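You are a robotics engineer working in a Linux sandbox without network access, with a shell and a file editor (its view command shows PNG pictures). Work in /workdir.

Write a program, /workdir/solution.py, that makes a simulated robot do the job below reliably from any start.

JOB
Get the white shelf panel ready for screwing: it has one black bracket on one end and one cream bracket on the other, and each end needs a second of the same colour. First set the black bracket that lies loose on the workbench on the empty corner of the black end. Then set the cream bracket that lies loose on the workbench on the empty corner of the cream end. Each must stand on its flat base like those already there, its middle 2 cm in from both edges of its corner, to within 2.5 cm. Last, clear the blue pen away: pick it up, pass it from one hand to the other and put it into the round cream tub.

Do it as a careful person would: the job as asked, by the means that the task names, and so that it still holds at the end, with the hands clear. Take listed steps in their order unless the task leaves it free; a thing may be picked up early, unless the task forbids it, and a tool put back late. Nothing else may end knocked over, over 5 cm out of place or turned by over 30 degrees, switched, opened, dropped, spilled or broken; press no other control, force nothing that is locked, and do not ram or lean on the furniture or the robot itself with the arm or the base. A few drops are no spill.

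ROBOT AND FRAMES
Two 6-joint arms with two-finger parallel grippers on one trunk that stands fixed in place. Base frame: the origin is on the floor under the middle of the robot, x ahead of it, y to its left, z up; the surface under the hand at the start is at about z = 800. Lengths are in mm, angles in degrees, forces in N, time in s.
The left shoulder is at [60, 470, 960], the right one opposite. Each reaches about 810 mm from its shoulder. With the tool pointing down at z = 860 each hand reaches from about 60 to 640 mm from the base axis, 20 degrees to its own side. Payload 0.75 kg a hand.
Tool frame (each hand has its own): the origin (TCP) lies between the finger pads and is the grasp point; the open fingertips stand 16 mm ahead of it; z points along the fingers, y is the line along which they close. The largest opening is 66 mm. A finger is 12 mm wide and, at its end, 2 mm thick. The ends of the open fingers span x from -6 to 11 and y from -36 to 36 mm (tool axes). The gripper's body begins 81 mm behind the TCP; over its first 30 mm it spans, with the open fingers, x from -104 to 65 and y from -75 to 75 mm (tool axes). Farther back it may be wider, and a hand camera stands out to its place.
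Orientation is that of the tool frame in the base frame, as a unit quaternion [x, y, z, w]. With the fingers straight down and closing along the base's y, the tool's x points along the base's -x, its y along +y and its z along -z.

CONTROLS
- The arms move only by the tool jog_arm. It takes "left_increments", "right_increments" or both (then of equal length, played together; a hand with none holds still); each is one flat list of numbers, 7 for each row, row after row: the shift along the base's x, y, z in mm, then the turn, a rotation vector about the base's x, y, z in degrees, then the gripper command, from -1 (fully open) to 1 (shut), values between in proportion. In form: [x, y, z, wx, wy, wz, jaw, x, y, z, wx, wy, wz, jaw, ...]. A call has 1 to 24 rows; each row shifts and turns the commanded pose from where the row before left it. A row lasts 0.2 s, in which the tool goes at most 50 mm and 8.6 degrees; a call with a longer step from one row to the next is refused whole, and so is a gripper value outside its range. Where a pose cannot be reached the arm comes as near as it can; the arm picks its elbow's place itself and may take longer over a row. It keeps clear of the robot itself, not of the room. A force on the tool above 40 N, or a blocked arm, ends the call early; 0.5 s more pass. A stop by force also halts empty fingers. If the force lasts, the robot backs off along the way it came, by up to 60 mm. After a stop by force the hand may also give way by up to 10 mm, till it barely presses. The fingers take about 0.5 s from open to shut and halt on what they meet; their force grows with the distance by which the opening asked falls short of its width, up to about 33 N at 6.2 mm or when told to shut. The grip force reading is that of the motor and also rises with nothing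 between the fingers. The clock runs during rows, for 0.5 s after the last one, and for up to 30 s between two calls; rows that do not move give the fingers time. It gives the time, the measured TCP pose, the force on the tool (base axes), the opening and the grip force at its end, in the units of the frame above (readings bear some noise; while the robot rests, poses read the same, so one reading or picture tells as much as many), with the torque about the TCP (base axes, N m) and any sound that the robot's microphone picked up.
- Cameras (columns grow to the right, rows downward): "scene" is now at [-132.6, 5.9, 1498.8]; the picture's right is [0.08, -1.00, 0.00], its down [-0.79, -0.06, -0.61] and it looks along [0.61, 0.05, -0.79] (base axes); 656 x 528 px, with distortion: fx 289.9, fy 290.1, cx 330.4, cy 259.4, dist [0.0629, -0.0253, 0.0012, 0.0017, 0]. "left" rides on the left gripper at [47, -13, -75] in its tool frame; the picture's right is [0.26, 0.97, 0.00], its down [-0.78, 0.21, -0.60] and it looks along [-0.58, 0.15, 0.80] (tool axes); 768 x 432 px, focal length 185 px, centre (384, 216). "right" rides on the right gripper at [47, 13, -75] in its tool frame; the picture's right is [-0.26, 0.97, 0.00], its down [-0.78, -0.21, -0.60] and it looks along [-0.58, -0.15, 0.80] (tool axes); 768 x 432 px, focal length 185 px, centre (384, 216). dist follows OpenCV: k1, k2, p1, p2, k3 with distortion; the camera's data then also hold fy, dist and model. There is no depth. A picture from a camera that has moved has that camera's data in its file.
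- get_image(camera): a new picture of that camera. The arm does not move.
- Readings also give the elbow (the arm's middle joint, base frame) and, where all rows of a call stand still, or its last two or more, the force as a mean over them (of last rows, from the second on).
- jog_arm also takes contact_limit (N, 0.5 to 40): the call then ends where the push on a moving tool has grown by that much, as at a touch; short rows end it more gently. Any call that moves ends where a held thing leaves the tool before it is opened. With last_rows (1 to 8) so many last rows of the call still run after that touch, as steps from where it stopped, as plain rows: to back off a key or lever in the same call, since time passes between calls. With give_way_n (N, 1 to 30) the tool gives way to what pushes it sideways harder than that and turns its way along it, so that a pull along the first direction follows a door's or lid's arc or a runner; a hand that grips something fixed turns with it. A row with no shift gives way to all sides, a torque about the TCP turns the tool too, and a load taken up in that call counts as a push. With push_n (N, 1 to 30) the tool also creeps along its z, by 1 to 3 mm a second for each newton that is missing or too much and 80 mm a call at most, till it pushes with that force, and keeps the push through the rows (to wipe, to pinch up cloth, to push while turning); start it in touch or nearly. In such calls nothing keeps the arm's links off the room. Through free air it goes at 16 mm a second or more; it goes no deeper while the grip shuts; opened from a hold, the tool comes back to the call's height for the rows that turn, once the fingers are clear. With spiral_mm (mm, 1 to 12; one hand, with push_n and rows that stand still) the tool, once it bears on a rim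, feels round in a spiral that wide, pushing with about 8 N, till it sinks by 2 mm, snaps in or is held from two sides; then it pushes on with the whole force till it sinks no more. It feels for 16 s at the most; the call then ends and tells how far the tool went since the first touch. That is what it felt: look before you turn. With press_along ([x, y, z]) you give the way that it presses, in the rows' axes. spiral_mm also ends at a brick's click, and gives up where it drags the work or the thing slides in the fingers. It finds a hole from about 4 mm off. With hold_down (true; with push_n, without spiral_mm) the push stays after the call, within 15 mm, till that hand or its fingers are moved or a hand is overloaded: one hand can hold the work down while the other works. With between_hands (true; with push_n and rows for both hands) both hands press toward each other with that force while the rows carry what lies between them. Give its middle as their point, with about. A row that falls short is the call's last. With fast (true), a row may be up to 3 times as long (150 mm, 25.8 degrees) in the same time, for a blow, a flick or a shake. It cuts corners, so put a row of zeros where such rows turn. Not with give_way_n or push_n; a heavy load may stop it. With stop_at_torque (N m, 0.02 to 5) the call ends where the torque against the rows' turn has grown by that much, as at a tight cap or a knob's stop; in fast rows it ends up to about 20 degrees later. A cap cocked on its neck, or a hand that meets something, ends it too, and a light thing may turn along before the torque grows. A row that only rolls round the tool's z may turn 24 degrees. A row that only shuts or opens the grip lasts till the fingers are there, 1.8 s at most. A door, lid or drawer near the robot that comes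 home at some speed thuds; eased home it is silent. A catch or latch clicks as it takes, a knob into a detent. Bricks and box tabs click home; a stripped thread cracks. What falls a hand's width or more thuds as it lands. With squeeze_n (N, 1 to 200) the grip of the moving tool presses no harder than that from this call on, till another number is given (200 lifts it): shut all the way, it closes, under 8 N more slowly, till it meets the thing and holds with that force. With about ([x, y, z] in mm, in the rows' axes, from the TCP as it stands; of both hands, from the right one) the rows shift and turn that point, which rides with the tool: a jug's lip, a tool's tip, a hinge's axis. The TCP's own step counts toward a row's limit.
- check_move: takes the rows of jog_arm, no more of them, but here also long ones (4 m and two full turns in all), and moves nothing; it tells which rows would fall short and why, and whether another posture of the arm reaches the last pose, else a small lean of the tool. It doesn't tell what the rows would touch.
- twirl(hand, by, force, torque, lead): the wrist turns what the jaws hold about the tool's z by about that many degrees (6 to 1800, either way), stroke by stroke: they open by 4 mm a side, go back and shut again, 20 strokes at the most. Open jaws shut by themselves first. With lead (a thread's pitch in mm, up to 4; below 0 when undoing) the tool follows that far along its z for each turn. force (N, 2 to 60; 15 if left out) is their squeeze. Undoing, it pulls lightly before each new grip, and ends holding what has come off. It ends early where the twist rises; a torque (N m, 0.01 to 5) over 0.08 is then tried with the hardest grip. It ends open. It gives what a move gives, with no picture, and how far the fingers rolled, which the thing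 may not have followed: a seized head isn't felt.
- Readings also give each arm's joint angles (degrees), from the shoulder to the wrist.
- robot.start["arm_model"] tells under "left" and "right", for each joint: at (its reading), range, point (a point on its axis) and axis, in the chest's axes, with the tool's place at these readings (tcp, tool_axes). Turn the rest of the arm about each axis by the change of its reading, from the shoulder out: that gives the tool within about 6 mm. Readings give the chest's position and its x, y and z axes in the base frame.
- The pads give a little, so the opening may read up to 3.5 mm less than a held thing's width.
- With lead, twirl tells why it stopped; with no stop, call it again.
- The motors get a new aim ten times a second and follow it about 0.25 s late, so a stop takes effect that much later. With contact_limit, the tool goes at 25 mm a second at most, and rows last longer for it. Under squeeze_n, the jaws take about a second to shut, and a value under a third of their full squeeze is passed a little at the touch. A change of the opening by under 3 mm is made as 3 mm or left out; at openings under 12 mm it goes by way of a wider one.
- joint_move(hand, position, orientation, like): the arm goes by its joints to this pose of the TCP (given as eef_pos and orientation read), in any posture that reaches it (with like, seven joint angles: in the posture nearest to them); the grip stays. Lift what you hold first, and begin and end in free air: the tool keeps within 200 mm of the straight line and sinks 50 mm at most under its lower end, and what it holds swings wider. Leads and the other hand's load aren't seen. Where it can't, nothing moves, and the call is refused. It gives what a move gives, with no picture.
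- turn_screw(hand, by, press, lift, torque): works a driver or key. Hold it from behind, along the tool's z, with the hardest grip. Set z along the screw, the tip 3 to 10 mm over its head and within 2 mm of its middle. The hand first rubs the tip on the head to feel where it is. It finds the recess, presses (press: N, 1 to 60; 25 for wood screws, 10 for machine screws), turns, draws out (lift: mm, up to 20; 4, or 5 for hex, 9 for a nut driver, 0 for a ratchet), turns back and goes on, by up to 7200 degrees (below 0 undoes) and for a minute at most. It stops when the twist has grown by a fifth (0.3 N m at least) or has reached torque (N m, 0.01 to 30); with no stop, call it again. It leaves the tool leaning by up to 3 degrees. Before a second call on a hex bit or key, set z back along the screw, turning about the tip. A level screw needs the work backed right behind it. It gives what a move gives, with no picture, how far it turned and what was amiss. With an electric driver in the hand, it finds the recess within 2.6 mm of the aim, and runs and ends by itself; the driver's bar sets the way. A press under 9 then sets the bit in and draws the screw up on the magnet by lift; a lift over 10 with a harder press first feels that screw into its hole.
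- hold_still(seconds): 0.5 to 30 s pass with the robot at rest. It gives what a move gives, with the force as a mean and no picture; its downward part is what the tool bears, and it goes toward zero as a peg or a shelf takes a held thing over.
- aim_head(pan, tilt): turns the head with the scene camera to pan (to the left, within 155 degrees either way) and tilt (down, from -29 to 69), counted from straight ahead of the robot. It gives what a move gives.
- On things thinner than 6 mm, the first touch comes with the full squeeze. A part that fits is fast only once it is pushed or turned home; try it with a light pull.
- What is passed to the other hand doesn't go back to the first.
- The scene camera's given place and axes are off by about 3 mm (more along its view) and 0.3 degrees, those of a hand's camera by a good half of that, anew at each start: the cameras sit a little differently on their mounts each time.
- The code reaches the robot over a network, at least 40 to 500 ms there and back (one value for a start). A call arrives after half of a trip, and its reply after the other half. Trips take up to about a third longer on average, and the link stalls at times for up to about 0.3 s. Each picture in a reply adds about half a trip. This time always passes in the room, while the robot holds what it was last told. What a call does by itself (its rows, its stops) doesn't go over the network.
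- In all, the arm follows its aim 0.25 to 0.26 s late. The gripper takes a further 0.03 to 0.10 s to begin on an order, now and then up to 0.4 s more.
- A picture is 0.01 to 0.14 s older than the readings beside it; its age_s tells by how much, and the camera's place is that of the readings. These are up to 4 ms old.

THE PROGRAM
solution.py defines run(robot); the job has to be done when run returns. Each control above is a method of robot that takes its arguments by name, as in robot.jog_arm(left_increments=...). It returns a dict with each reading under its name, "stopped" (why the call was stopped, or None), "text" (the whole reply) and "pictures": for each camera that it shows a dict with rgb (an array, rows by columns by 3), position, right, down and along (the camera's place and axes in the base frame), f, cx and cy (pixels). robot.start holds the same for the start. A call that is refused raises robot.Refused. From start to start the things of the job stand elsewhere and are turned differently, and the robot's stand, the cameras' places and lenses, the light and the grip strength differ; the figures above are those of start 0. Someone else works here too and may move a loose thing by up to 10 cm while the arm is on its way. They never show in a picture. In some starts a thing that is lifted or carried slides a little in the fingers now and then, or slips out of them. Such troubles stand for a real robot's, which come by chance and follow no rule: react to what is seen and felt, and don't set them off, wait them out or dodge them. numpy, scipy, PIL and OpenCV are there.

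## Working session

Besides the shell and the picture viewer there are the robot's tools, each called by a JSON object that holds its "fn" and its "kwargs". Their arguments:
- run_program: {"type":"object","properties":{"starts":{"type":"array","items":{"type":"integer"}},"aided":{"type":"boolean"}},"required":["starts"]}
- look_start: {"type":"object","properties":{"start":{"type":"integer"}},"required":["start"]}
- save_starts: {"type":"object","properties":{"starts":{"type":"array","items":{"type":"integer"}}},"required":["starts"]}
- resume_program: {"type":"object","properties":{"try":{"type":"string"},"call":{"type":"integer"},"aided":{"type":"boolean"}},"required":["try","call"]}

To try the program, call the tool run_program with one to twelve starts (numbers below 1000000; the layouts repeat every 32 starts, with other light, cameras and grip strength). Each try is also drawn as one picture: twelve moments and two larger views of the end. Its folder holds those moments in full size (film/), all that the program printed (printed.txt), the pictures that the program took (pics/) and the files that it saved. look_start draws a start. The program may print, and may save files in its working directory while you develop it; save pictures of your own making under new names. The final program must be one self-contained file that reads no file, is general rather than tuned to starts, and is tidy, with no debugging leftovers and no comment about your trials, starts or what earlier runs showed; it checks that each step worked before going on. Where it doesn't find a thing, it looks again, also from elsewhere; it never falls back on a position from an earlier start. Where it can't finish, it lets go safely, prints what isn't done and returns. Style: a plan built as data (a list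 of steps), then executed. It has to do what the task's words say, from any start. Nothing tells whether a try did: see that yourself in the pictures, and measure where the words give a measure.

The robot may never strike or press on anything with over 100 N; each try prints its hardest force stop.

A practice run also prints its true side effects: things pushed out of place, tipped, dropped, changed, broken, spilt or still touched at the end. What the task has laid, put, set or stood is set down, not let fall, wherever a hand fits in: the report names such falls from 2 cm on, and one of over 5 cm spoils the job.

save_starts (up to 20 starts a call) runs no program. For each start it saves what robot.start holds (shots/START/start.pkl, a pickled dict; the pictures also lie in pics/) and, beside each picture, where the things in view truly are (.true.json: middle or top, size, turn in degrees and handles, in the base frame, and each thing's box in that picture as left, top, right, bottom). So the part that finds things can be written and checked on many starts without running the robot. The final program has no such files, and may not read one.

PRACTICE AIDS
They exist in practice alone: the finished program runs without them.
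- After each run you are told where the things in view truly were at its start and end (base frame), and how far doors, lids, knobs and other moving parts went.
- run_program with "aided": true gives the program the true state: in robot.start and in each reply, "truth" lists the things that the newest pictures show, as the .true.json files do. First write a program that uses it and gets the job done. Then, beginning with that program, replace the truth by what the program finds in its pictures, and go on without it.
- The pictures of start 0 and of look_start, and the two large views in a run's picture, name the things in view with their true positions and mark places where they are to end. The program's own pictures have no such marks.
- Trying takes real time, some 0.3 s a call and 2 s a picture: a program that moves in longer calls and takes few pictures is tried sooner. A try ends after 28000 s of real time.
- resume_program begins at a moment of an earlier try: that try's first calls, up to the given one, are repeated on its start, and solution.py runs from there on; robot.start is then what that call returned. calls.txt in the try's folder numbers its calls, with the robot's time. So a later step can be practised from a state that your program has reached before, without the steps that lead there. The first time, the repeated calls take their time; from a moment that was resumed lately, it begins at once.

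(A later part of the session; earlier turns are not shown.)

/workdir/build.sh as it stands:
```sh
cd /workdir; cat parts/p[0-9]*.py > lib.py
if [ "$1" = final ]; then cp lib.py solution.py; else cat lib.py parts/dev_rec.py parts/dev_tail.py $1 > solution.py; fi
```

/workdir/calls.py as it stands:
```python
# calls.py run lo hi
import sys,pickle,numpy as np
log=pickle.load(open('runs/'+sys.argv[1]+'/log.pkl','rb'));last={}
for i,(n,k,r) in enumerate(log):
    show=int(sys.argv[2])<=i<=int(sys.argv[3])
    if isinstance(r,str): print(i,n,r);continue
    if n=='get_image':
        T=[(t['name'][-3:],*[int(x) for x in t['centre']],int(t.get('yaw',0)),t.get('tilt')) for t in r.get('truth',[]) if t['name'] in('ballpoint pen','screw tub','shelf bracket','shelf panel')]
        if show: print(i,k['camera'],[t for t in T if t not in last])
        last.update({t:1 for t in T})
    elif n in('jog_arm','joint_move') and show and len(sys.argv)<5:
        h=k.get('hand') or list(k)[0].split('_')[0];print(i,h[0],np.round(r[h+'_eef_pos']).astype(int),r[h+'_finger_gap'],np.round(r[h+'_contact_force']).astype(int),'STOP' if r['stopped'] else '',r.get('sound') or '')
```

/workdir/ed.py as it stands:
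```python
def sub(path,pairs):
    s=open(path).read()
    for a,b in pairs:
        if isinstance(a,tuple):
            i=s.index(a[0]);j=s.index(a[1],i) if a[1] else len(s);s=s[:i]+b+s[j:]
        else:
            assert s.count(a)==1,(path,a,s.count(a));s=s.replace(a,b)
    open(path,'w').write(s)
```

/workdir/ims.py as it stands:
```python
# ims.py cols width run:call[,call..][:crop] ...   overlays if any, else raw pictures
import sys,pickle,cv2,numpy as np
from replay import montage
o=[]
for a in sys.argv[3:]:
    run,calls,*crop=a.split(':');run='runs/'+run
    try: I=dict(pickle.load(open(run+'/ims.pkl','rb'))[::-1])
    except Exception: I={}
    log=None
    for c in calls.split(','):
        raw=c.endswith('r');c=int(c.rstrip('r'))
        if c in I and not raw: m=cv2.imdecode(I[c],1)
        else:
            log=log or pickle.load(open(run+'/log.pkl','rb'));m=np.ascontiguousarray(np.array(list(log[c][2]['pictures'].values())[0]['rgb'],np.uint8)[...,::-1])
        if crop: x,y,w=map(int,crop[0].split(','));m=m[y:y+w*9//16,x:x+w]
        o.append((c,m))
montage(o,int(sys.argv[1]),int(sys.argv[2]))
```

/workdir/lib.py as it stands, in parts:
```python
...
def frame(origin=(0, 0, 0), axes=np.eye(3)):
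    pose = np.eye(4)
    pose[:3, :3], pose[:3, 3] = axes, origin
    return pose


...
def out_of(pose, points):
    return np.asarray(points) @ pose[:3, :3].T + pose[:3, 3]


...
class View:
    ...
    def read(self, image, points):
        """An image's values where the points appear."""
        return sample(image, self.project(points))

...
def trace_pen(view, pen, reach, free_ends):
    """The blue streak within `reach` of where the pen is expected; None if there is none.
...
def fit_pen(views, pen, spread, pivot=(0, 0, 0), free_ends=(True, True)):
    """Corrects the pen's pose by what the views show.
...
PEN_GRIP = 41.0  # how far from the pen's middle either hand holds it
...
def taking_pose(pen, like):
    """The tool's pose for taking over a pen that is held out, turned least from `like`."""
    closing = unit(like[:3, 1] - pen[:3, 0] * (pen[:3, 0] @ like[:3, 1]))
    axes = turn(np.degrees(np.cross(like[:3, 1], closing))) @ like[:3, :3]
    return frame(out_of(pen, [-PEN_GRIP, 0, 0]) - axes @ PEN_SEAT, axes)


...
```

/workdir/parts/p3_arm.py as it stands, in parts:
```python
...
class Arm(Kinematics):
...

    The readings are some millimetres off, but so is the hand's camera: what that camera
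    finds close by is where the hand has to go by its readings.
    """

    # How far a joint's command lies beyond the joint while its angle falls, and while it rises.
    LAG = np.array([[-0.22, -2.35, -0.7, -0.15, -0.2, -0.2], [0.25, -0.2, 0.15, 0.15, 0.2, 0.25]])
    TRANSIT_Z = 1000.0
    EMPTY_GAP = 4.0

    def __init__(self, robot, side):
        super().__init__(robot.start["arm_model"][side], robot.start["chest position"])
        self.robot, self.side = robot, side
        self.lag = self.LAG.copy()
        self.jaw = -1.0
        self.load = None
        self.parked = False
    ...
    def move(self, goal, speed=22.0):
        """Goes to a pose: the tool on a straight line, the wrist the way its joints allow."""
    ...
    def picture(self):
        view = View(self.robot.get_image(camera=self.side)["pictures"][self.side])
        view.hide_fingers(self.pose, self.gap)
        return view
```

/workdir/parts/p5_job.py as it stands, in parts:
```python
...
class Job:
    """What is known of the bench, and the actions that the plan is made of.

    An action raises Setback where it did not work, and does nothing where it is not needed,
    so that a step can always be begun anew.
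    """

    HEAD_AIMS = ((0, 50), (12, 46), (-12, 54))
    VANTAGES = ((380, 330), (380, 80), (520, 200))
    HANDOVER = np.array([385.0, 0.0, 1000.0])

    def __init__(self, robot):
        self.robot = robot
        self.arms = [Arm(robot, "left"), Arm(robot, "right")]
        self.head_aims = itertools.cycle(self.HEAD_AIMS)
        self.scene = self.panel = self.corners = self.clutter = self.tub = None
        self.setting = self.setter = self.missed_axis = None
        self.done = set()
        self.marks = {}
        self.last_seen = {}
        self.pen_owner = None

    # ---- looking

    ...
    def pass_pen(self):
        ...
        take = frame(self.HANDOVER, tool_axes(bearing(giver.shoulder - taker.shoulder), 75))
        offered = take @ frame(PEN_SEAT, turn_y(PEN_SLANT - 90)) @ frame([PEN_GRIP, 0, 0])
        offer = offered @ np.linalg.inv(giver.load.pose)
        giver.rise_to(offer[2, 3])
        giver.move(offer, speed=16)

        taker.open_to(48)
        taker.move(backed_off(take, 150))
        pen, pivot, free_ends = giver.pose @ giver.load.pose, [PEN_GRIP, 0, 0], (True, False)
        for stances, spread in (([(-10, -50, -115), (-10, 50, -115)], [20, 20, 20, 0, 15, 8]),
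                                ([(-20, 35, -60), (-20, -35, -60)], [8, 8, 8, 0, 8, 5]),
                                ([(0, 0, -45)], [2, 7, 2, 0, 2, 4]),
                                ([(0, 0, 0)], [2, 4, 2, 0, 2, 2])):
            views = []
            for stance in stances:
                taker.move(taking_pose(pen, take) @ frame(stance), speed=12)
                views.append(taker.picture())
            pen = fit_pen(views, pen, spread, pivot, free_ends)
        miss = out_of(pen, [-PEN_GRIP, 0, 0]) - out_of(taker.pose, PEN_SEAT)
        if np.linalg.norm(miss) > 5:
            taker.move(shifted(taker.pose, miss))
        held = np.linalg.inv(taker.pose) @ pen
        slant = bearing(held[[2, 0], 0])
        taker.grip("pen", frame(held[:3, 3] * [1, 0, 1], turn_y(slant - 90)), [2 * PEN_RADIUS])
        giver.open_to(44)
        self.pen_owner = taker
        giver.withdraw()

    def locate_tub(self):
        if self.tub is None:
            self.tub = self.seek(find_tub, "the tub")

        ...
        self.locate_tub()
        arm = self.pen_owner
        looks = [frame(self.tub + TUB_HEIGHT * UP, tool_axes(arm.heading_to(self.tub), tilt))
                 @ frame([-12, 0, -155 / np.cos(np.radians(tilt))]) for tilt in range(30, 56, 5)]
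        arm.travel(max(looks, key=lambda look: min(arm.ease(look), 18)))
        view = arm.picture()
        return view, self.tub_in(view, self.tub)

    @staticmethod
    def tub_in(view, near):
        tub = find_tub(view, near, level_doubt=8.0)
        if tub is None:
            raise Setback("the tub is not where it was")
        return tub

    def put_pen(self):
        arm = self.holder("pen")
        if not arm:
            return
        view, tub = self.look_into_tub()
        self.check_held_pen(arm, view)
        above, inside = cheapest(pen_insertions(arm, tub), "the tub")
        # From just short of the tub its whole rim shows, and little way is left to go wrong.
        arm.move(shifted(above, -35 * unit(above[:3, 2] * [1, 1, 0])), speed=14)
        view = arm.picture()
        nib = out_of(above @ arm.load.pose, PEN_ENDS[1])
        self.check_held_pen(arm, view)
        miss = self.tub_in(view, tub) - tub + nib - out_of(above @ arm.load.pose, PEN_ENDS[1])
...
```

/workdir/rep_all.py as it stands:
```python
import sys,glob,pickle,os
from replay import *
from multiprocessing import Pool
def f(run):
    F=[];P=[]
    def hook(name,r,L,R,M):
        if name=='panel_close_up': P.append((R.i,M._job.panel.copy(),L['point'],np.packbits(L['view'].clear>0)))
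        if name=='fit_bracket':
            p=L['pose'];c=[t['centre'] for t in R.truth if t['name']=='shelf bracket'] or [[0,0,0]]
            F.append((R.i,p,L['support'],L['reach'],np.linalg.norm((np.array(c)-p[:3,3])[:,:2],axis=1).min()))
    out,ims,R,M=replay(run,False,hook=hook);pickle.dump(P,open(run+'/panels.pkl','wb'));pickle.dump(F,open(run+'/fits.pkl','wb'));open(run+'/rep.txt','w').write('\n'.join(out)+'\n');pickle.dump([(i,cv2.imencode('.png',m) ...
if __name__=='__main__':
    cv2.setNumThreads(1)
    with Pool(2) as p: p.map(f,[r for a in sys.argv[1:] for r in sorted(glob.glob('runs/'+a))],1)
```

```bash
cd /workdir; OMP_NUM_THREADS=1 python rep_all.py '020_*'; grep -E "grip|touch|>>>" runs/020_start99/rep.txt | cut -c1-125 | head -7; grep -B5 ">>>" runs/020_start99/rep.txt | cut -c1-110;python calls.py 020_start99 20 115 t | grep -v '\[\]' | cut -c1-130 | head -12; echo; python calls.py 020_start100 20 200 t | grep -o "^[0-9]*\|('nel[^)]*)" | grep -B1 nel | tr '\n' ' '; grep -E "touch" runs/020_start100/rep.txt | head -2;  grep -E "grip|>>>" runs/020_start78/rep.txt runs/020_start80/rep.txt | cut -c15-17,26-85
```

```text
20 grip right gap 18.8 held [ 0.9  0.  11.3] q [ 13.  18. 117.  -0.  45.  -3.] tilt 0
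38 touch_down [11.2  8.8  7.1  4.4  2.8  1.3 -1.5 -3.  -3.9 -5.7 -6.  -5.7] xy [1.4 1.7]
69 grip right gap 18.8 held [ 3.5  0.  14.6] q [ 45.  52.  58.  17.  58. -55.] tilt 20
88 touch_down [ 13.9  12.9  10.7   8.9   7.1   5.2   2.6   0.7  -1.5  -3.2  -5.8  -7.9  -9.7 -11.2 -11.3] xy [ 1.2 -1. ]
94 >>> Setback: the cream bracket is not on its corner yet
115 grip right gap 18.8 held [ 4.4 -0.  12.8] q [ 61.  42.  70.  -0.  68. -43.] tilt 0
129 touch_down [11.8  9.   6.7  5.   2.6  0.2 -2.2 -2.7 -2.7] xy [1.  0.3]
88 touch_down [ 13.9  12.9  10.7   8.9   7.1   5.2   2.6   0.7  -1.5  -3.2  -5.8  -7.9  -9.7 -11.2 -11.3] xy [
90 panel_close_up n 8 rot [ -3.4  -2.3 -44.6]
90 fit_bracket sup 33 cream up=1 yaw 103 d [ 2.1 -0.7  1.5] err [ -2.  -3. -11.]
94 panel_close_up n 24 rot [ -4.   -2.5 -45.1]
94 fit_bracket sup 61 cream up=1 yaw 98 d [ 5.8 -3.3 -6.1] err [  2.  -5. -18.]
94 >>> Setback: the cream bracket is not on its corner yet
24 right [('ket', 456, -324, 844, 103, 7)]
40 right [('ket', 451, -288, 819, 100, 0), ('ket', 525, -231, 819, -136, 0), ('nel', 378, -144, 805, -46, 0)]
46 right [('ket', 524, -232, 819, -136, 0)]
58 right [('ket', 239, -58, 819, -91, 0)]
72 right [('ket', 294, 17, 852, -77, 0)]
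90 right [('ket', 311, -11, 819, -77, 0)]

37 ('nel', 379, -94, 805, -46, 0) 35 touch_down [10.4  6.9  4.   2.5  0.6 -1.7 -3.9 -5.6 -6.5 -6.6] xy [-3.2  0.3]
76 touch_down [12.2 10.8  8.7  6.6  4.4  3.3  3.3] xy [-1.8  0.4]
78/17 >>> Setback: the black bracket is not where it was
78/38 grip right gap 18.7 held [ 4.   0.  11.4] q [ 15.  27. 10
78/83 grip left gap 19.1 held [ 3.2 -0.  10.2] q [ 43.  46.  64
78/131 grip right gap 5.9 held [-38.    0.   11.7] q [  45.   2
78/132 >>> Setback: the right arm stopped in row 3 (right hand)
78/161 grip right gap 6.6 held [-38.    0.   11.7] q [  45.   2
78/180 grip left gap 5.5 held [22.5  0.  37.7] q [  41.   24.  
78/186 >>> Setback: the pen slipped out of the left hand
78/219 grip left gap 9.8 held [41.5  0.  27.6] q [ 44.  24. 110
80/32 grip right gap 18.9 held [ 2.7  0.  13.1] q [ 22.   8. 13
80/77 grip left gap 18.8 held [ 2.4  0.  13.7] q [ 43.  45.  66
80/125 grip right gap 7.6 held [-38.   -0.   11.7] q [  39.   2
80/127 >>> Setback: the right arm stopped in row 1 (right hand)
80/158 grip right gap 6.9 held [-38.    0.   11.7] q [  38.   2
80/178 grip left gap 9.9 held [26.4 -0.  35.5] q [  43.   22.  
```

```bash
cd /workdir && for g in '01[1-7]' '020'; do grep -h "grip .* held \[-38" runs/$g*/rep.txt | awk '{print $5}' | sort -n | python -c "import sys,numpy as np;a=np.loadtxt(sys.stdin);print(len(a),np.percentile(a,[0,10,50,90,100]))"; grep -l "left the tool\|slipped" runs/$g*/rep.txt | cut -c6-17 | tr '\n' ' '; echo; done; python - <<'E'
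import pickle,glob,numpy as np
for r in ['017_start78','020_start78','017_start80','020_start80']:
    log=pickle.load(open(f'runs/{r}/log.pkl','rb'));o=[];last={}
    for i,(n,k,x) in enumerate(log):
        if n=='jog_arm':
            h=list(k)[0].split('_')[0];j=k[h+'_increments'][6]
            if j==1 and last.get(h)!=1: o.append((i,x[h+'_finger_gap'],x[h+'_grasp_force']))
            last[h]=j
    print(r,o)
E
python calls.py 020_start78 179 187 | cut -c1-120; python calls.py 020_start78 188 205 t | cut -c1-100 | head -2; python calls.py 020_start80 124 128 | cut -c1-100
```

```text
58 [ 6.6  7.4  7.7  9.6 10. ]
014_start18/ 014_start43/ 016_start77/ 
11 [5.9 6.6 7.6 7.8 9.8]
020_start78/ 020_start80/ 
017_start78 [(38, 18.3, 33.0), (82, 18.7, 33.3), (101, 18.3, 33.4), (104, 18.3, 32.9), (107, 18.3, 33.1), (143, 18.3, 32.8), (183, 18.3, 32.6), (237, 6.6, 33.6), (257, 8.2, 33.4)]
020_start78 [(38, 18.7, 9.5), (83, 19.1, 8.3), (131, 5.9, 32.8), (161, 6.6, 33.0), (180, 5.5, 33.1), (219, 9.8, 33.3)]
017_start80 [(20, 18.3, 29.1), (64, 18.4, 29.5), (110, 7.6, 29.2), (129, 11.1, 28.7)]
020_start80 [(32, 18.9, 8.2), (77, 18.8, 7.8), (125, 7.6, 29.0), (158, 6.9, 28.5), (178, 9.9, 28.9)]
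179 left []
180 l [ 403  -14 1013] 5.5 [-11   9   1]  
181 r [387 -61 936] 43.7 [-4 -3  0]  
183 r [ 387 -102  964] 43.7 [13  9 -4]  
184 r [ 387 -102 1050] 43.7 [ 0  0 -8]  
185 r [ 294 -468 1117] 43.7 [10  0  8]  
186 l [ 406  -14 1039] 3.9 [ -1   0 -10]  
192 scene [('pen', 385, 79, 810, 46, 95)]
194 left []
124 right []
125 r [ 359 -228  816] 7.6 [2 2 2]  
126 r [ 360 -226  858] 8.8 [ -2  -1 -10]  
127 r [ 360 -226  859] 0.0 [0 0 0] STOP 
```

```bash
cd /workdir && python - <<'E'
import pickle,numpy as np
log=pickle.load(open('runs/020_start78/log.pkl','rb'))
for i in range(180,192):
    n,k,x=log[i];print(i,n[:8],x.get('left_finger_gap'),x.get('left_grasp_force'),[l[:60] for l in x['text'].split('\n') if 'sound' in l or 'thud' in l or 'heard' in l],end=' | ')
E
grep -h "grip left gap" runs/0[12]*/rep.txt | grep "tilt 7" | awk '{print $5}' | sort -n | head -8 | tr '\n' ' '; grep "^17[0-9] fit_pen" runs/020_start78/rep.txt | cut -c1-110; python ims.py 2 500 020_start78:179 020_start80:177:230,20,340
```

```text
180 jog_arm 5.5 33.1 [] | 181 jog_arm 3.9 32.8 [] | 182 hold_sti 3.9 33.6 [] | 183 jog_arm 3.9 33.2 [] | 184 jog_arm 3.9 33.3 [] | 185 joint_mo 3.9 32.8 [] | 186 jog_arm 3.9 33.4 [] | 187 aim_head 3.9 33.0 [] | 188 hold_sti 3.9 33.4 [] | 189 hold_sti 3.9 33.0 [] | 190 jog_arm 32.0 0.0 ['heard: thud, thud'] | 191 joint_mo 32.0 0.1 [] | 5.5 6.7 7.0 7.1 7.6 7.6 7.7 7.7 171 fit_pen x [-0.8 24.   6.7 -0.   3.7  2.9] res 1.2 ends [[0, 0], [0, 0]] err [18. -3.  7.]
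175 fit_pen x [ -4.6  -4.4  20.1   0.  -12.6  -1.1] res 2.5 ends [[0, 0], [0, 0]] err [ 14. -10.  16.]
177 fit_pen x [-2.4  6.4  1.4 -0.   2.5  2.3] res 1.9 ends [[1, 0]] err [ 19. -11.  20.]
179 fit_pen x [-1.5  4.3  0.2  0.   0.9  1.8] res 1.2 ends [[1, 0]] err [ 22. -10.  22.]Traceback (most recent call last):
  File "/workdir/ims.py", line 14, in <module>
    log=log or pickle.load(open(run+'/log.pkl','rb'));m=np.ascontiguousarray(np.array(list(log[c][2]['pictures'].values())[0]['rgb'],np.uint8)[...,::-1])
                                                                                      ~~~~~~~~~~~~~~~~~~~~~~~~~~~~~~~~~~~~^^^
IndexError: list index out of range
```

View /workdir/tmp/a.png

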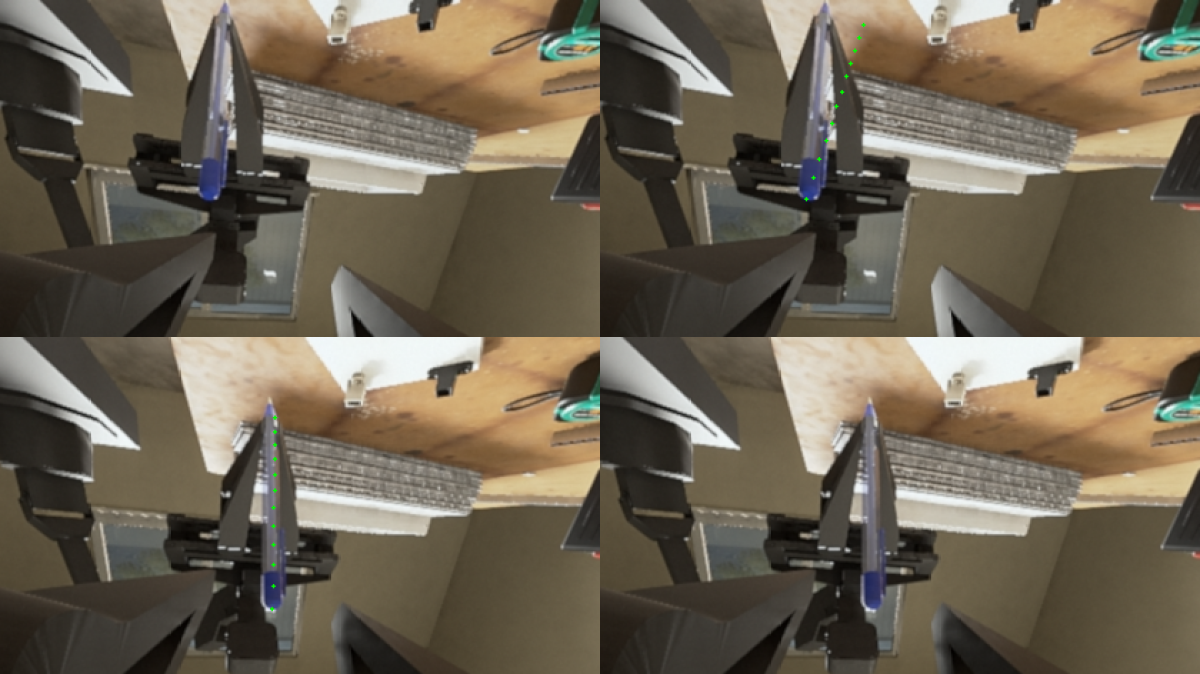

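```bash
cd /workdir; python ims.py 2 480 020_start78:171,175,177,179:190,20,400; python calls.py 020_start78 158 180 t | grep -o "^[0-9]*\|('pen[^)]*)" | tr '\n' ' '; python - <<'E'
import pickle,glob,numpy as np
G=[]
for f in glob.glob('/workdir/runs/01[1489]*/log.pkl')+glob.glob('/workdir/runs/020*/log.pkl')+glob.glob('/workdir/runs/016_start77/log.pkl'):
    for n,k,x in pickle.load(open(f,'rb')):
        if isinstance(x,dict): G+=[x[h+'_finger_gap'] for h in('left','right') if x.get(h+'_finger_gap',99)<5]
print(np.unique(G))
E
```

```text
160 169 ('pen', 390, -32, 960, -55, 37) 171 173 175 177 179 [0.  3.9]
```

View /workdir/tmp/a.png

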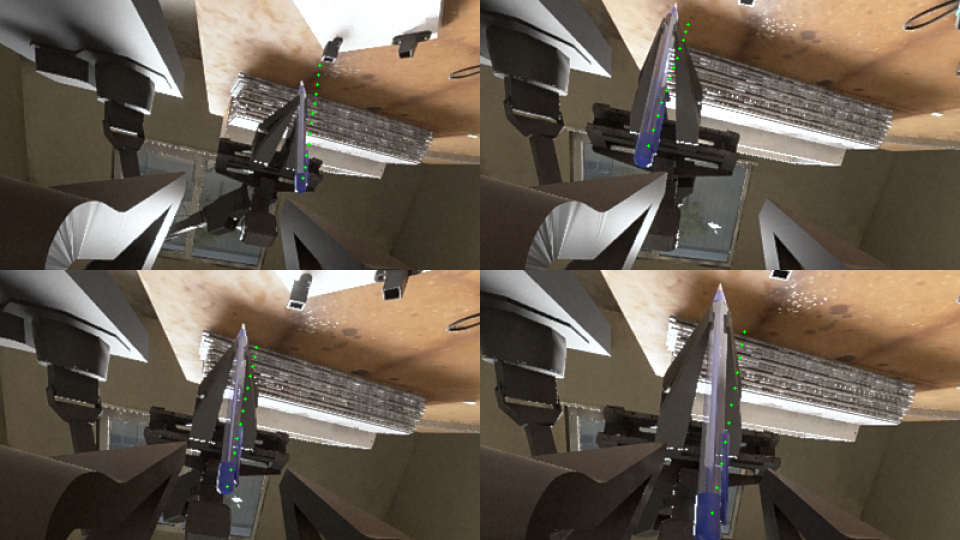

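```bash
cd /workdir && python - <<'E'
import glob,re,collections
C=[collections.Counter(),collections.Counter()]
for f in sorted(glob.glob('runs/0[12]*/rep.txt')):
    L=re.findall(r'ends \[\[(\d), 0\], \[(\d), 0\]\]',open(f).read())
    for j,l in enumerate(L): C[j%2][''.join(l)]+=1
print(C)
E
```

```text
[Counter({'11': 59, '10': 5, '00': 3, '01': 1}), Counter({'11': 61, '00': 4, '10': 2, '01': 1})]
```

```bash
cd /workdir && python - <<'E'
from ed import sub
sub('parts/p3_arm.py',[('EMPTY_GAP = 4.0','EMPTY_GAP = 1.0')])
sub('parts/p5_job.py',[(('''        pen, pivot, free_ends = giver.pose''','''        miss = out_of(pen, [-PEN_GRIP'''),
'''        pen = giver.pose @ giver.load.pose
        for stances, rises, spread in self.TAKING_STAGES:
            views = [self.view_offer(taker, pen, taking_pose(pen, take) @ frame(stance), rises)
                     for stance in stances]
            pen = fit_pen(views, pen, spread, [PEN_GRIP, 0, 0], (True, False))
'''),
('''    HANDOVER = np.array([385.0, 0.0, 1000.0])
''','''    HANDOVER = np.array([385.0, 0.0, 1000.0])
    # Nearing a held-out pen: where to look from, how much higher if need be, and the doubt left.
    TAKING_STAGES = (([(-20, -50, -115), (-20, 50, -115)], (0, 18, 36), [20, 20, 20, 0, 15, 8]),
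                     ([(-22, 35, -60), (-22, -35, -60)], (0, 15, 30), [8, 8, 8, 0, 8, 5]),
                     ([(0, 0, -45)], (0,), [2, 7, 2, 0, 2, 4]),
                     ([(0, 0, 0)], (0,), [2, 4, 2, 0, 2, 2]))
'''),
('''    def locate_tub(self):''','''    @staticmethod
    def view_offer(taker, pen, stance, rises):
        """The taker's view from a stance, or from higher up if its fingers hide the pen's end."""
        for rise in rises:
            taker.move(stance @ frame([-rise, 0, 0]), speed=12)
            view = taker.picture()
            streak = trace_pen(view, pen, 60, (True, False))
            if streak and streak[1].any():
                break
        return view

    def locate_tub(self):''')])
E
sh build.sh; python lint.py; grep -l "ends \[\[0, 0\], \[., 0\]\]\|ends \[\[., 0\], \[0, 0\]\]" runs/0[12]*/rep.txt | cut -c6-18 | tr '\n' ' '; grep -l "gap \(9\|10\).*held \[-38" runs/0[12]*/rep.txt | cut -c6-18 | tr '\n' ' '
```

```text
unused def run
[] 1546
011_start13/r 012_start35/r 012_start46/r 014_start43/r 014_start45/r 014_start46/r 015_start45/r 016_start67/r 017_start110/ 017_start78/r 020_start78/r 020_start99/r 012_start35/r 012_start40/r 014_start45/r 015_start51/r 016_start67/r 017_start115/ 017_start74/r 017_start82/r 020_start99/r 
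```

{"fn": "run_program", "kwargs": {"starts": [78,99,46,35,101,104,105,109], "aided": true}}

```text
start 78: the program ran to its end; ended at 355 s after 187 calls; force stops 0; side effects: none; picture: runs/021_start78/film.png
truly, at the start (base frame, mm): shelf bracket middle [390.0, -316.0, 809.0], turned 171.0 degrees; shelf panel face top [382.0, -43.0, 810.0], turned -45.0 degrees; shelf bracket middle [453.0, 90.0, 809.0], turned -90.0 degrees; ballpoint pen middle [324.0, -177.0, 804.0], turned 95.0 degrees; screw tub middle [613.0, 155.0, 843.0], turned -177.0 degrees; shelf bracket middle [242.0, 41.0, 819.0], turned -90.0 degrees; shelf panel middle [382.0, -43.0, 805.0], turned -45.0 degrees; shelf bracket middle [529.0, -129.0, 819.0], turned -135.0 degrees; crumpled paper wipe middle [435.0, 357.0, 812.0], its own corners [[419.0, 405.0, 808.0], [402.0, 300.0, 805.0], [475.0, 311.0, 813.0], [450.0, 418.0, 815.0]], 67% lying open
truly, at the end (base frame, mm): shelf bracket middle [447.0, -183.0, 819.0], turned -176.0 degrees; shelf panel face top [376.0, -40.0, 810.0], turned -45.0 degrees; shelf bracket middle [300.0, 100.0, 819.0], turned -106.0 degrees; ballpoint pen middle [592.0, 157.0, 866.0], turned 20.0 degrees; screw tub middle [613.0, 155.0, 843.0], turned -177.0 degrees; screw box middle [365.0, 529.0, 828.0], turned -66.0 degrees; crumpled paper wipe middle [435.0, 357.0, 812.0], its own corners [[419.0, 405.0, 808.0], [402.0, 300.0, 805.0], [475.0, 311.0, 813.0], [450.0, 418.0, 815.0]], 67% lying open; pincers handle middle [448.0, 406.0, 804.0], turned to -0.0 degrees (shut 0.0, open 30.0); steel pincers middle [443.0, 392.0, 805.0], turned -155.0 degrees; plastic sliver middle [479.0, 501.0, 803.0], turned -61.0 degrees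; notched plastic strip middle [414.0, 636.0, 801.0], turned -64.0 degrees; long drawer board middle [626.0, -504.0, 885.0], turned -6.0 degrees; long drawer board middle [626.0, -502.0, 875.0], turned -6.0 degrees; marking gauge strip middle [556.0, 396.0, 804.0], turned -102.0 degrees; long drawer board middle [628.0, -503.0, 865.0], turned -6.0 degrees; long drawer board middle [627.0, -499.0, 855.0], turned -6.0 degrees
truly, parts that move: pincers handle turns from 0 (shut) to 30 (open) degrees: -0 at the start, -0 to -0 on the way, -0 at the end; spray button slides from 0 (shut) to 4 (open) mm: -0 at the start, -0 to -0 on the way, -0 at the end; tape hook slides from 0 (shut) to 400 (open) mm: -0 at the start, -0 to -0 on the way, -0 at the end; tape lock slides from 0 (shut) to 7 (open) mm: 0 at the start, 0 to 0 on the way, 0 at the end
Setback: the black bracket is not where it was

start 99: the program ran to its end; ended at 304 s after 177 calls; force stops 0; side effects: none; picture: runs/021_start99/film.png
truly, at the start (base frame, mm): shelf bracket middle [411.0, -385.0, 809.0], turned -168.0 degrees; shelf panel face top [382.0, -143.0, 810.0], turned -45.0 degrees; shelf bracket middle [453.0, -10.0, 809.0], turned -90.0 degrees; ballpoint pen middle [324.0, -277.0, 804.0], turned 95.0 degrees; screw tub middle [614.0, -59.0, 843.0], turned 178.0 degrees; screw box middle [364.0, 430.0, 828.0], turned -66.0 degrees; short screw middle [330.0, 464.0, 810.0], turned 80.0 degrees; short screw middle [332.0, 479.0, 810.0], turned -160.0 degrees; short screw middle [324.0, 484.0, 810.0], turned 51.0 degrees; short screw middle [323.0, 469.0, 810.0], turned 134.0 degrees; short screw middle [323.0, 494.0, 810.0], turned 48.0 degrees; short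 screw middle [316.0, 481.0, 810.0], turned -135.0 degrees; short screw middle [314.0, 489.0, 810.0], turned 72.0 degrees; short screw middle [321.0, 508.0, 810.0], turned 163.0 degrees; short screw middle [315.0, 503.0, 810.0], turned 178.0 degrees; notched plastic strip middle [414.0, 536.0, 801.0], turned -64.0 degrees
truly, at the end (base frame, mm): shelf bracket middle [448.0, -288.0, 819.0], turned 101.0 degrees; shelf panel face top [377.0, -144.0, 810.0], turned -46.0 degrees; shelf bracket middle [310.0, -9.0, 819.0], turned -77.0 degrees; ballpoint pen middle [602.0, -52.0, 864.0], turned -42.0 degrees; screw tub middle [614.0, -59.0, 843.0], turned 178.0 degrees; screw box middle [364.0, 430.0, 828.0], turned -66.0 degrees; notched plastic strip middle [414.0, 536.0, 801.0], turned -64.0 degrees; plastic sliver middle [479.0, 401.0, 803.0], turned -61.0 degrees; pincers handle middle [448.0, 306.0, 804.0], turned to -0.0 degrees (shut 0.0, open 30.0); steel pincers middle [443.0, 292.0, 805.0], turned -155.0 degrees; crumpled paper wipe middle [435.0, 258.0, 812.0], its own corners [[419.0, 305.0, 808.0], [402.0, 200.0, 805.0], [475.0, 211.0, 813.0], [450.0, 318.0, 815.0]], 67% lying open; long drawer board middle [626.0, -603.0, 885.0], turned -6.0 degrees; long drawer board middle [626.0, -601.0, 875.0], turned -6.0 degrees; marking gauge strip middle [556.0, 296.0, 804.0], turned -102.0 degrees; long drawer board middle [628.0, -603.0, 865.0], turned -6.0 degrees; shelf bracket middle [524.0, -232.0, 819.0], turned -136.0 degrees
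truly, parts that move: spray button slides from 0 (shut) to 4 (open) mm: -0 at the start, -0 to -0 on the way, -0 at the end; tape hook slides from 0 (shut) to 400 (open) mm: -0 at the start, -0 to -0 on the way, -0 at the end; pincers handle turns from 0 (shut) to 30 (open) degrees: -0 at the start, -0 to -0 on the way, -0 at the end; tape lock slides from 0 (shut) to 7 (open) mm: 0 at the start, 0 to 0 on the way, 0 at the end; battery release button slides from 0 (shut) to 4 (open) mm: -0 at the start, -0 to -0 on the way, -0 at the end

start 46: the program ran to its end; ended at 279 s after 171 calls; force stops 0; side effects: none; picture: runs/021_start46/film.png
truly, at the start (base frame, mm): shelf bracket middle [390.0, -316.0, 809.0], turned 171.0 degrees; shelf panel face top [382.0, -43.0, 810.0], turned -45.0 degrees; shelf bracket middle [453.0, 90.0, 809.0], turned -90.0 degrees; ballpoint pen middle [324.0, -177.0, 804.0], turned 95.0 degrees; screw tub middle [613.0, 155.0, 843.0], turned -177.0 degrees; shelf bracket middle [242.0, 41.0, 819.0], turned -90.0 degrees; shelf panel middle [382.0, -43.0, 805.0], turned -45.0 degrees; shelf bracket middle [529.0, -129.0, 819.0], turned -135.0 degrees; crumpled paper wipe middle [435.0, 357.0, 812.0], its own corners [[419.0, 405.0, 808.0], [402.0, 300.0, 805.0], [475.0, 311.0, 813.0], [450.0, 418.0, 815.0]], 67% lying open; wrist loop middle [669.0, -166.0, 803.0]; tape measure middle [671.0, -94.0, 818.0], turned 50.0 degrees; long drawer board middle [626.0, -504.0, 885.0], turned -6.0 degrees; long drawer board middle [626.0, -502.0, 875.0], turned -6.0 degrees; long drawer board middle [628.0, -503.0, 865.0], turned -6.0 degrees; steel pincers middle [443.0, 392.0, 805.0], turned -155.0 degrees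; pincers handle middle [448.0, 406.0, 804.0], turned to -0.0 degrees (shut 0.0, open 30.0)
truly, at the end (base frame, mm): shelf bracket middle [460.0, -188.0, 819.0], turned 96.0 degrees; shelf panel face top [386.0, -44.0, 810.0], turned -45.0 degrees; shelf bracket middle [310.0, 101.0, 819.0], turned -107.0 degrees; ballpoint pen middle [593.0, 156.0, 865.0], turned 27.0 degrees; screw tub middle [614.0, 154.0, 843.0], turned -177.0 degrees; screw box middle [365.0, 529.0, 828.0], turned -66.0 degrees; crumpled paper wipe middle [435.0, 357.0, 812.0], its own corners [[419.0, 405.0, 808.0], [402.0, 300.0, 805.0], [475.0, 311.0, 813.0], [450.0, 418.0, 815.0]], 67% lying open; pincers handle middle [448.0, 406.0, 804.0], turned to -0.0 degrees (shut 0.0, open 30.0); steel pincers middle [443.0, 392.0, 805.0], turned -155.0 degrees; plastic sliver middle [479.0, 501.0, 803.0], turned -61.0 degrees; notched plastic strip middle [414.0, 636.0, 801.0], turned -64.0 degrees; long drawer board middle [626.0, -504.0, 885.0], turned -6.0 degrees; long drawer board middle [626.0, -502.0, 875.0], turned -6.0 degrees; marking gauge strip middle [556.0, 396.0, 804.0], turned -102.0 degrees; long drawer board middle [628.0, -503.0, 865.0], turned -6.0 degrees; long drawer board middle [627.0, -499.0, 855.0], turned -6.0 degrees
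truly, parts that move: pincers handle turns from 0 (shut) to 30 (open) degrees: -0 at the start, -0 to -0 on the way, -0 at the end; spray button slides from 0 (shut) to 4 (open) mm: -0 at the start, -0 to -0 on the way, -0 at the end; tape hook slides from 0 (shut) to 400 (open) mm: -0 at the start, -0 to -0 on the way, -0 at the end; tape lock slides from 0 (shut) to 7 (open) mm: 0 at the start, 0 to 0 on the way, 0 at the end

start 35: the program ran to its end; ended at 354 s after 180 calls; force stops 0; side effects: none; picture: runs/021_start35/film.png
truly, at the start (base frame, mm): shelf bracket middle [411.0, -385.0, 809.0], turned -168.0 degrees; shelf panel face top [382.0, -143.0, 810.0], turned -45.0 degrees; shelf bracket middle [453.0, -10.0, 809.0], turned -90.0 degrees; ballpoint pen middle [324.0, -277.0, 804.0], turned 95.0 degrees; screw tub middle [614.0, -59.0, 843.0], turned 178.0 degrees; shelf bracket middle [242.0, -59.0, 819.0], turned -90.0 degrees; shelf panel middle [382.0, -143.0, 805.0], turned -45.0 degrees; crumpled paper wipe middle [435.0, 258.0, 812.0], its own corners [[419.0, 305.0, 808.0], [402.0, 200.0, 805.0], [475.0, 211.0, 813.0], [450.0, 318.0, 815.0]], 67% lying open; steel pincers middle [443.0, 292.0, 805.0], turned -155.0 degrees; pincers handle middle [448.0, 306.0, 804.0], turned to 0.0 degrees (shut 0.0, open 30.0); shelf bracket middle [529.0, -229.0, 819.0], turned -135.0 degrees; spray button middle [705.0, -9.0, 915.0], slid to -0.0 (shut 0.0, open 4.0); sprayer collar middle [705.0, -9.0, 898.0], turned 110.0 degrees
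truly, at the end (base frame, mm): shelf bracket middle [449.0, -288.0, 819.0], turned 101.0 degrees; shelf panel face top [377.0, -144.0, 810.0], turned -46.0 degrees; shelf bracket middle [310.0, -9.0, 819.0], turned -92.0 degrees; ballpoint pen middle [595.0, -49.0, 870.0], turned -62.0 degrees; screw tub middle [614.0, -59.0, 843.0], turned 178.0 degrees; screw box middle [364.0, 430.0, 828.0], turned -66.0 degrees; notched plastic strip middle [414.0, 536.0, 801.0], turned -64.0 degrees; plastic sliver middle [479.0, 401.0, 803.0], turned -61.0 degrees; pincers handle middle [448.0, 306.0, 804.0], turned to 0.0 degrees (shut 0.0, open 30.0); steel pincers middle [443.0, 292.0, 805.0], turned -155.0 degrees; crumpled paper wipe middle [435.0, 258.0, 812.0], its own corners [[419.0, 305.0, 808.0], [402.0, 200.0, 805.0], [475.0, 211.0, 813.0], [450.0, 318.0, 815.0]], 67% lying open; long drawer board middle [626.0, -603.0, 885.0], turned -6.0 degrees; long drawer board middle [626.0, -601.0, 875.0], turned -6.0 degrees; marking gauge strip middle [556.0, 296.0, 804.0], turned -102.0 degrees; long drawer board middle [628.0, -603.0, 865.0], turned -6.0 degrees; shelf bracket middle [523.0, -233.0, 819.0], turned -136.0 degrees
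truly, parts that move: pincers handle turns from 0 (shut) to 30 (open) degrees: 0 at the start, 0 to 0 on the way, 0 at the end; spray button slides from 0 (shut) to 4 (open) mm: -0 at the start, -0 to -0 on the way, -0 at the end; tape hook slides from 0 (shut) to 400 (open) mm: -0 at the start, -0 to -0 on the way, -0 at the end; tape lock slides from 0 (shut) to 7 (open) mm: 0 at the start, 0 to 0 on the way, 0 at the end; battery release button slides from 0 (shut) to 4 (open) mm: -0 at the start, -0 to -0 on the way, -0 at the end

start 101: the program ran to its end; ended at 280 s after 180 calls; force stops 0; side effects: none; picture: runs/021_start101/film.png
truly, at the start (base frame, mm): shelf bracket middle [307.0, -323.0, 809.0], turned -46.0 degrees; shelf panel face top [382.0, -93.0, 810.0], turned -45.0 degrees; shelf bracket middle [453.0, 40.0, 809.0], turned -90.0 degrees; ballpoint pen middle [324.0, -227.0, 804.0], turned 95.0 degrees; screw tub middle [633.0, 118.0, 843.0], turned 92.0 degrees; shelf bracket middle [242.0, -9.0, 819.0], turned -90.0 degrees; shelf panel middle [382.0, -93.0, 805.0], turned -45.0 degrees; shelf bracket middle [529.0, -179.0, 819.0], turned -135.0 degrees; crumpled paper wipe middle [435.0, 307.0, 812.0], its own corners [[419.0, 355.0, 808.0], [402.0, 250.0, 805.0], [475.0, 261.0, 813.0], [450.0, 368.0, 815.0]], 67% lying open; steel pincers middle [443.0, 342.0, 805.0], turned -155.0 degrees; pincers handle middle [448.0, 356.0, 804.0], turned to 0.0 degrees (shut 0.0, open 30.0); tape measure middle [671.0, -144.0, 818.0], turned 50.0 degrees; spray button middle [705.0, 40.0, 915.0], slid to -0.0 (shut 0.0, open 4.0); wrist loop middle [669.0, -216.0, 803.0]
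truly, at the end (base frame, mm): shelf bracket middle [459.0, -236.0, 819.0], turned -71.0 degrees; shelf panel face top [382.0, -93.0, 810.0], turned -45.0 degrees; shelf bracket middle [305.0, 57.0, 819.0], turned -91.0 degrees; ballpoint pen middle [618.0, 122.0, 862.0], turned 30.0 degrees; screw tub middle [634.0, 118.0, 843.0], turned 92.0 degrees; screw box middle [365.0, 479.0, 828.0], turned -66.0 degrees; notched plastic strip middle [414.0, 586.0, 801.0], turned -64.0 degrees; plastic sliver middle [479.0, 451.0, 803.0], turned -61.0 degrees; pincers handle middle [448.0, 356.0, 804.0], turned to 0.0 degrees (shut 0.0, open 30.0); crumpled paper wipe middle [435.0, 307.0, 812.0], its own corners [[419.0, 355.0, 808.0], [402.0, 250.0, 805.0], [475.0, 261.0, 813.0], [450.0, 368.0, 815.0]], 67% lying open; steel pincers middle [443.0, 342.0, 805.0], turned -155.0 degrees; long drawer board middle [626.0, -554.0, 885.0], turned -6.0 degrees; long drawer board middle [626.0, -552.0, 875.0], turned -6.0 degrees; marking gauge strip middle [556.0, 346.0, 804.0], turned -102.0 degrees; long drawer board middle [628.0, -553.0, 865.0], turned -6.0 degrees; long drawer board middle [627.0, -549.0, 855.0], turned -6.0 degrees
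truly, parts that move: pincers handle turns from 0 (shut) to 30 (open) degrees: 0 at the start, 0 to 0 on the way, 0 at the end; spray button slides from 0 (shut) to 4 (open) mm: -0 at the start, -0 to -0 on the way, -0 at the end; tape hook slides from 0 (shut) to 400 (open) mm: -0 at the start, -0 to -0 on the way, -0 at the end; tape lock slides from 0 (shut) to 7 (open) mm: 0 at the start, 0 to 0 on the way, 0 at the end

start 104: the program ran to its end; ended at 283 s after 187 calls; force stops 0; side effects: none; picture: runs/021_start104/film.png
truly, at the start (base frame, mm): shelf bracket middle [429.0, -313.0, 809.0], turned 4.0 degrees; shelf panel face top [382.0, -43.0, 810.0], turned -45.0 degrees; shelf bracket middle [453.0, 90.0, 809.0], turned -90.0 degrees; ballpoint pen middle [324.0, -177.0, 804.0], turned 95.0 degrees; screw tub middle [641.0, 185.0, 843.0], turned 67.0 degrees; shelf bracket middle [242.0, 41.0, 819.0], turned -90.0 degrees; shelf panel middle [382.0, -43.0, 805.0], turned -45.0 degrees; shelf bracket middle [529.0, -129.0, 819.0], turned -135.0 degrees; crumpled paper wipe middle [435.0, 357.0, 812.0], its own corners [[419.0, 405.0, 808.0], [402.0, 300.0, 805.0], [475.0, 311.0, 813.0], [450.0, 418.0, 815.0]], 67% lying open; steel pincers middle [443.0, 392.0, 805.0], turned -155.0 degrees
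truly, at the end (base frame, mm): shelf bracket middle [453.0, -189.0, 819.0], turned -82.0 degrees; shelf panel face top [379.0, -43.0, 810.0], turned -46.0 degrees; shelf bracket middle [312.0, 102.0, 819.0], turned -106.0 degrees; ballpoint pen middle [622.0, 180.0, 865.0], turned 16.0 degrees; screw tub middle [642.0, 185.0, 843.0], turned 67.0 degrees; screw box middle [365.0, 529.0, 828.0], turned -66.0 degrees; crumpled paper wipe middle [435.0, 357.0, 812.0], its own corners [[419.0, 405.0, 808.0], [402.0, 300.0, 805.0], [475.0, 311.0, 813.0], [450.0, 418.0, 815.0]], 67% lying open; pincers handle middle [448.0, 406.0, 804.0], turned to 0.0 degrees (shut 0.0, open 30.0); steel pincers middle [443.0, 392.0, 805.0], turned -155.0 degrees; plastic sliver middle [479.0, 501.0, 803.0], turned -61.0 degrees; notched plastic strip middle [414.0, 636.0, 801.0], turned -64.0 degrees; long drawer board middle [626.0, -504.0, 885.0], turned -6.0 degrees; long drawer board middle [626.0, -502.0, 875.0], turned -6.0 degrees; marking gauge strip middle [556.0, 396.0, 804.0], turned -102.0 degrees; long drawer board middle [628.0, -503.0, 865.0], turned -6.0 degrees; long drawer board middle [627.0, -499.0, 855.0], turned -6.0 degrees
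truly, parts that move: pincers handle turns from 0 (shut) to 30 (open) degrees: 0 at the start, 0 to 0 on the way, 0 at the end; tape hook slides from 0 (shut) to 400 (open) mm: -0 at the start, -0 to -0 on the way, -0 at the end; spray button slides from 0 (shut) to 4 (open) mm: -0 at the start, -0 to -0 on the way, -0 at the end; tape lock slides from 0 (shut) to 7 (open) mm: 0 at the start, 0 to 0 on the way, 0 at the end
Setback: the black bracket is not where it was

start 105: the program ran to its end; ended at 243 s after 162 calls; force stops 0; side effects: none; picture: runs/021_start105/film.png
truly, at the start (base frame, mm): shelf bracket middle [387.0, -375.0, 809.0], turned -27.0 degrees; shelf panel face top [382.0, -93.0, 810.0], turned -45.0 degrees; shelf bracket middle [453.0, 40.0, 809.0], turned -90.0 degrees; ballpoint pen middle [324.0, -227.0, 804.0], turned 95.0 degrees; screw tub middle [618.0, 7.0, 843.0], turned -2.0 degrees; shelf bracket middle [242.0, -9.0, 819.0], turned -90.0 degrees; shelf bracket middle [529.0, -179.0, 819.0], turned -135.0 degrees; shelf panel middle [382.0, -93.0, 805.0], turned -45.0 degrees; crumpled paper wipe middle [435.0, 307.0, 812.0], its own corners [[419.0, 355.0, 808.0], [402.0, 250.0, 805.0], [475.0, 261.0, 813.0], [450.0, 368.0, 815.0]], 67% lying open; wrist loop middle [669.0, -216.0, 803.0]; tape measure middle [671.0, -144.0, 818.0], turned 50.0 degrees; steel pincers middle [443.0, 342.0, 805.0], turned -155.0 degrees; pincers handle middle [448.0, 356.0, 804.0], turned to 0.0 degrees (shut 0.0, open 30.0); long drawer board middle [626.0, -554.0, 885.0], turned -6.0 degrees; spray button middle [705.0, 40.0, 915.0], slid to -0.0 (shut 0.0, open 4.0); long drawer board middle [626.0, -552.0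, 875.0], turned -6.0 degrees
truly, at the end (base frame, mm): shelf bracket middle [457.0, -235.0, 819.0], turned -75.0 degrees; shelf panel face top [382.0, -93.0, 810.0], turned -45.0 degrees; shelf bracket middle [309.0, 53.0, 819.0], turned -92.0 degrees; ballpoint pen middle [600.0, 15.0, 864.0], turned -39.0 degrees; screw tub middle [618.0, 7.0, 843.0], turned -2.0 degrees; screw box middle [365.0, 479.0, 828.0], turned -66.0 degrees; notched plastic strip middle [414.0, 586.0, 801.0], turned -64.0 degrees; plastic sliver middle [479.0, 451.0, 803.0], turned -61.0 degrees; pincers handle middle [448.0, 356.0, 804.0], turned to 0.0 degrees (shut 0.0, open 30.0); crumpled paper wipe middle [435.0, 307.0, 812.0], its own corners [[419.0, 355.0, 808.0], [402.0, 250.0, 805.0], [475.0, 261.0, 813.0], [450.0, 368.0, 815.0]], 67% lying open; steel pincers middle [443.0, 342.0, 805.0], turned -155.0 degrees; long drawer board middle [626.0, -554.0, 885.0], turned -6.0 degrees; long drawer board middle [626.0, -552.0, 875.0], turned -6.0 degrees; long drawer board middle [628.0, -553.0, 865.0], turned -6.0 degrees; marking gauge strip middle [556.0, 346.0, 804.0], turned -102.0 degrees; long drawer board middle [627.0, -549.0, 855.0], turned -6.0 degrees
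truly, parts that move: pincers handle turns from 0 (shut) to 30 (open) degrees: 0 at the start, 0 to 0 on the way, 0 at the end; spray button slides from 0 (shut) to 4 (open) mm: -0 at the start, -0 to -0 on the way, -0 at the end; tape hook slides from 0 (shut) to 400 (open) mm: -0 at the start, -0 to -0 on the way, -0 at the end; tape lock slides from 0 (shut) to 7 (open) mm: 0 at the start, 0 to 0 on the way, 0 at the end

start 109: the program ran to its end; ended at 259 s after 174 calls; force stops 0; side effects: none; picture: runs/021_start109/film.png
truly, at the start (base frame, mm): shelf bracket middle [365.0, -383.0, 809.0], turned 143.0 degrees; shelf panel face top [382.0, -93.0, 810.0], turned -45.0 degrees; shelf bracket middle [453.0, 40.0, 809.0], turned -90.0 degrees; ballpoint pen middle [324.0, -227.0, 804.0], turned 95.0 degrees; screw tub middle [622.0, 34.0, 843.0], turned 169.0 degrees; shelf bracket middle [242.0, -9.0, 819.0], turned -90.0 degrees; shelf panel middle [382.0, -93.0, 805.0], turned -45.0 degrees; shelf bracket middle [529.0, -179.0, 819.0], turned -135.0 degrees; crumpled paper wipe middle [435.0, 308.0, 812.0], its own corners [[419.0, 355.0, 808.0], [402.0, 250.0, 805.0], [475.0, 261.0, 813.0], [450.0, 368.0, 815.0]], 67% lying open; wrist loop middle [669.0, -216.0, 803.0]; tape measure middle [671.0, -144.0, 818.0], turned 50.0 degrees; steel pincers middle [443.0, 342.0, 805.0], turned -155.0 degrees; spray button middle [705.0, 41.0, 915.0], slid to -0.0 (shut 0.0, open 4.0); pincers handle middle [448.0, 356.0, 804.0], turned to -0.0 degrees (shut 0.0, open 30.0)
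truly, at the end (base frame, mm): shelf bracket middle [458.0, -233.0, 819.0], turned 99.0 degrees; shelf panel face top [382.0, -93.0, 810.0], turned -45.0 degrees; shelf bracket middle [305.0, 54.0, 819.0], turned -90.0 degrees; ballpoint pen middle [607.0, 41.0, 863.0], turned 11.0 degrees; screw tub middle [622.0, 34.0, 843.0], turned 169.0 degrees; screw box middle [364.0, 480.0, 828.0], turned -66.0 degrees; notched plastic strip middle [414.0, 586.0, 801.0], turned -64.0 degrees; plastic sliver middle [479.0, 451.0, 803.0], turned -61.0 degrees; pincers handle middle [448.0, 356.0, 804.0], turned to -0.0 degrees (shut 0.0, open 30.0); crumpled paper wipe middle [435.0, 308.0, 812.0], its own corners [[419.0, 355.0, 808.0], [402.0, 250.0, 805.0], [475.0, 261.0, 813.0], [450.0, 368.0, 815.0]], 67% lying open; steel pincers middle [443.0, 342.0, 805.0], turned -155.0 degrees; long drawer board middle [626.0, -553.0, 885.0], turned -6.0 degrees; long drawer board middle [626.0, -551.0, 875.0], turned -6.0 degrees; marking gauge strip middle [556.0, 346.0, 804.0], turned -102.0 degrees; long drawer board middle [628.0, -553.0, 865.0], turned -6.0 degrees; long drawer board middle [627.0, -549.0, 855.0], turned -6.0 degrees
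truly, parts that move: spray button slides from 0 (shut) to 4 (open) mm: -0 at the start, -0 to -0 on the way, -0 at the end; pincers handle turns from 0 (shut) to 30 (open) degrees: -0 at the start, -0 to -0 on the way, -0 at the end; tape hook slides from 0 (shut) to 400 (open) mm: -0 at the start, -0 to -0 on the way, -0 at the end; tape lock slides from 0 (shut) to 7 (open) mm: 0 at the start, 0 to 0 on the way, 0 at the end
```

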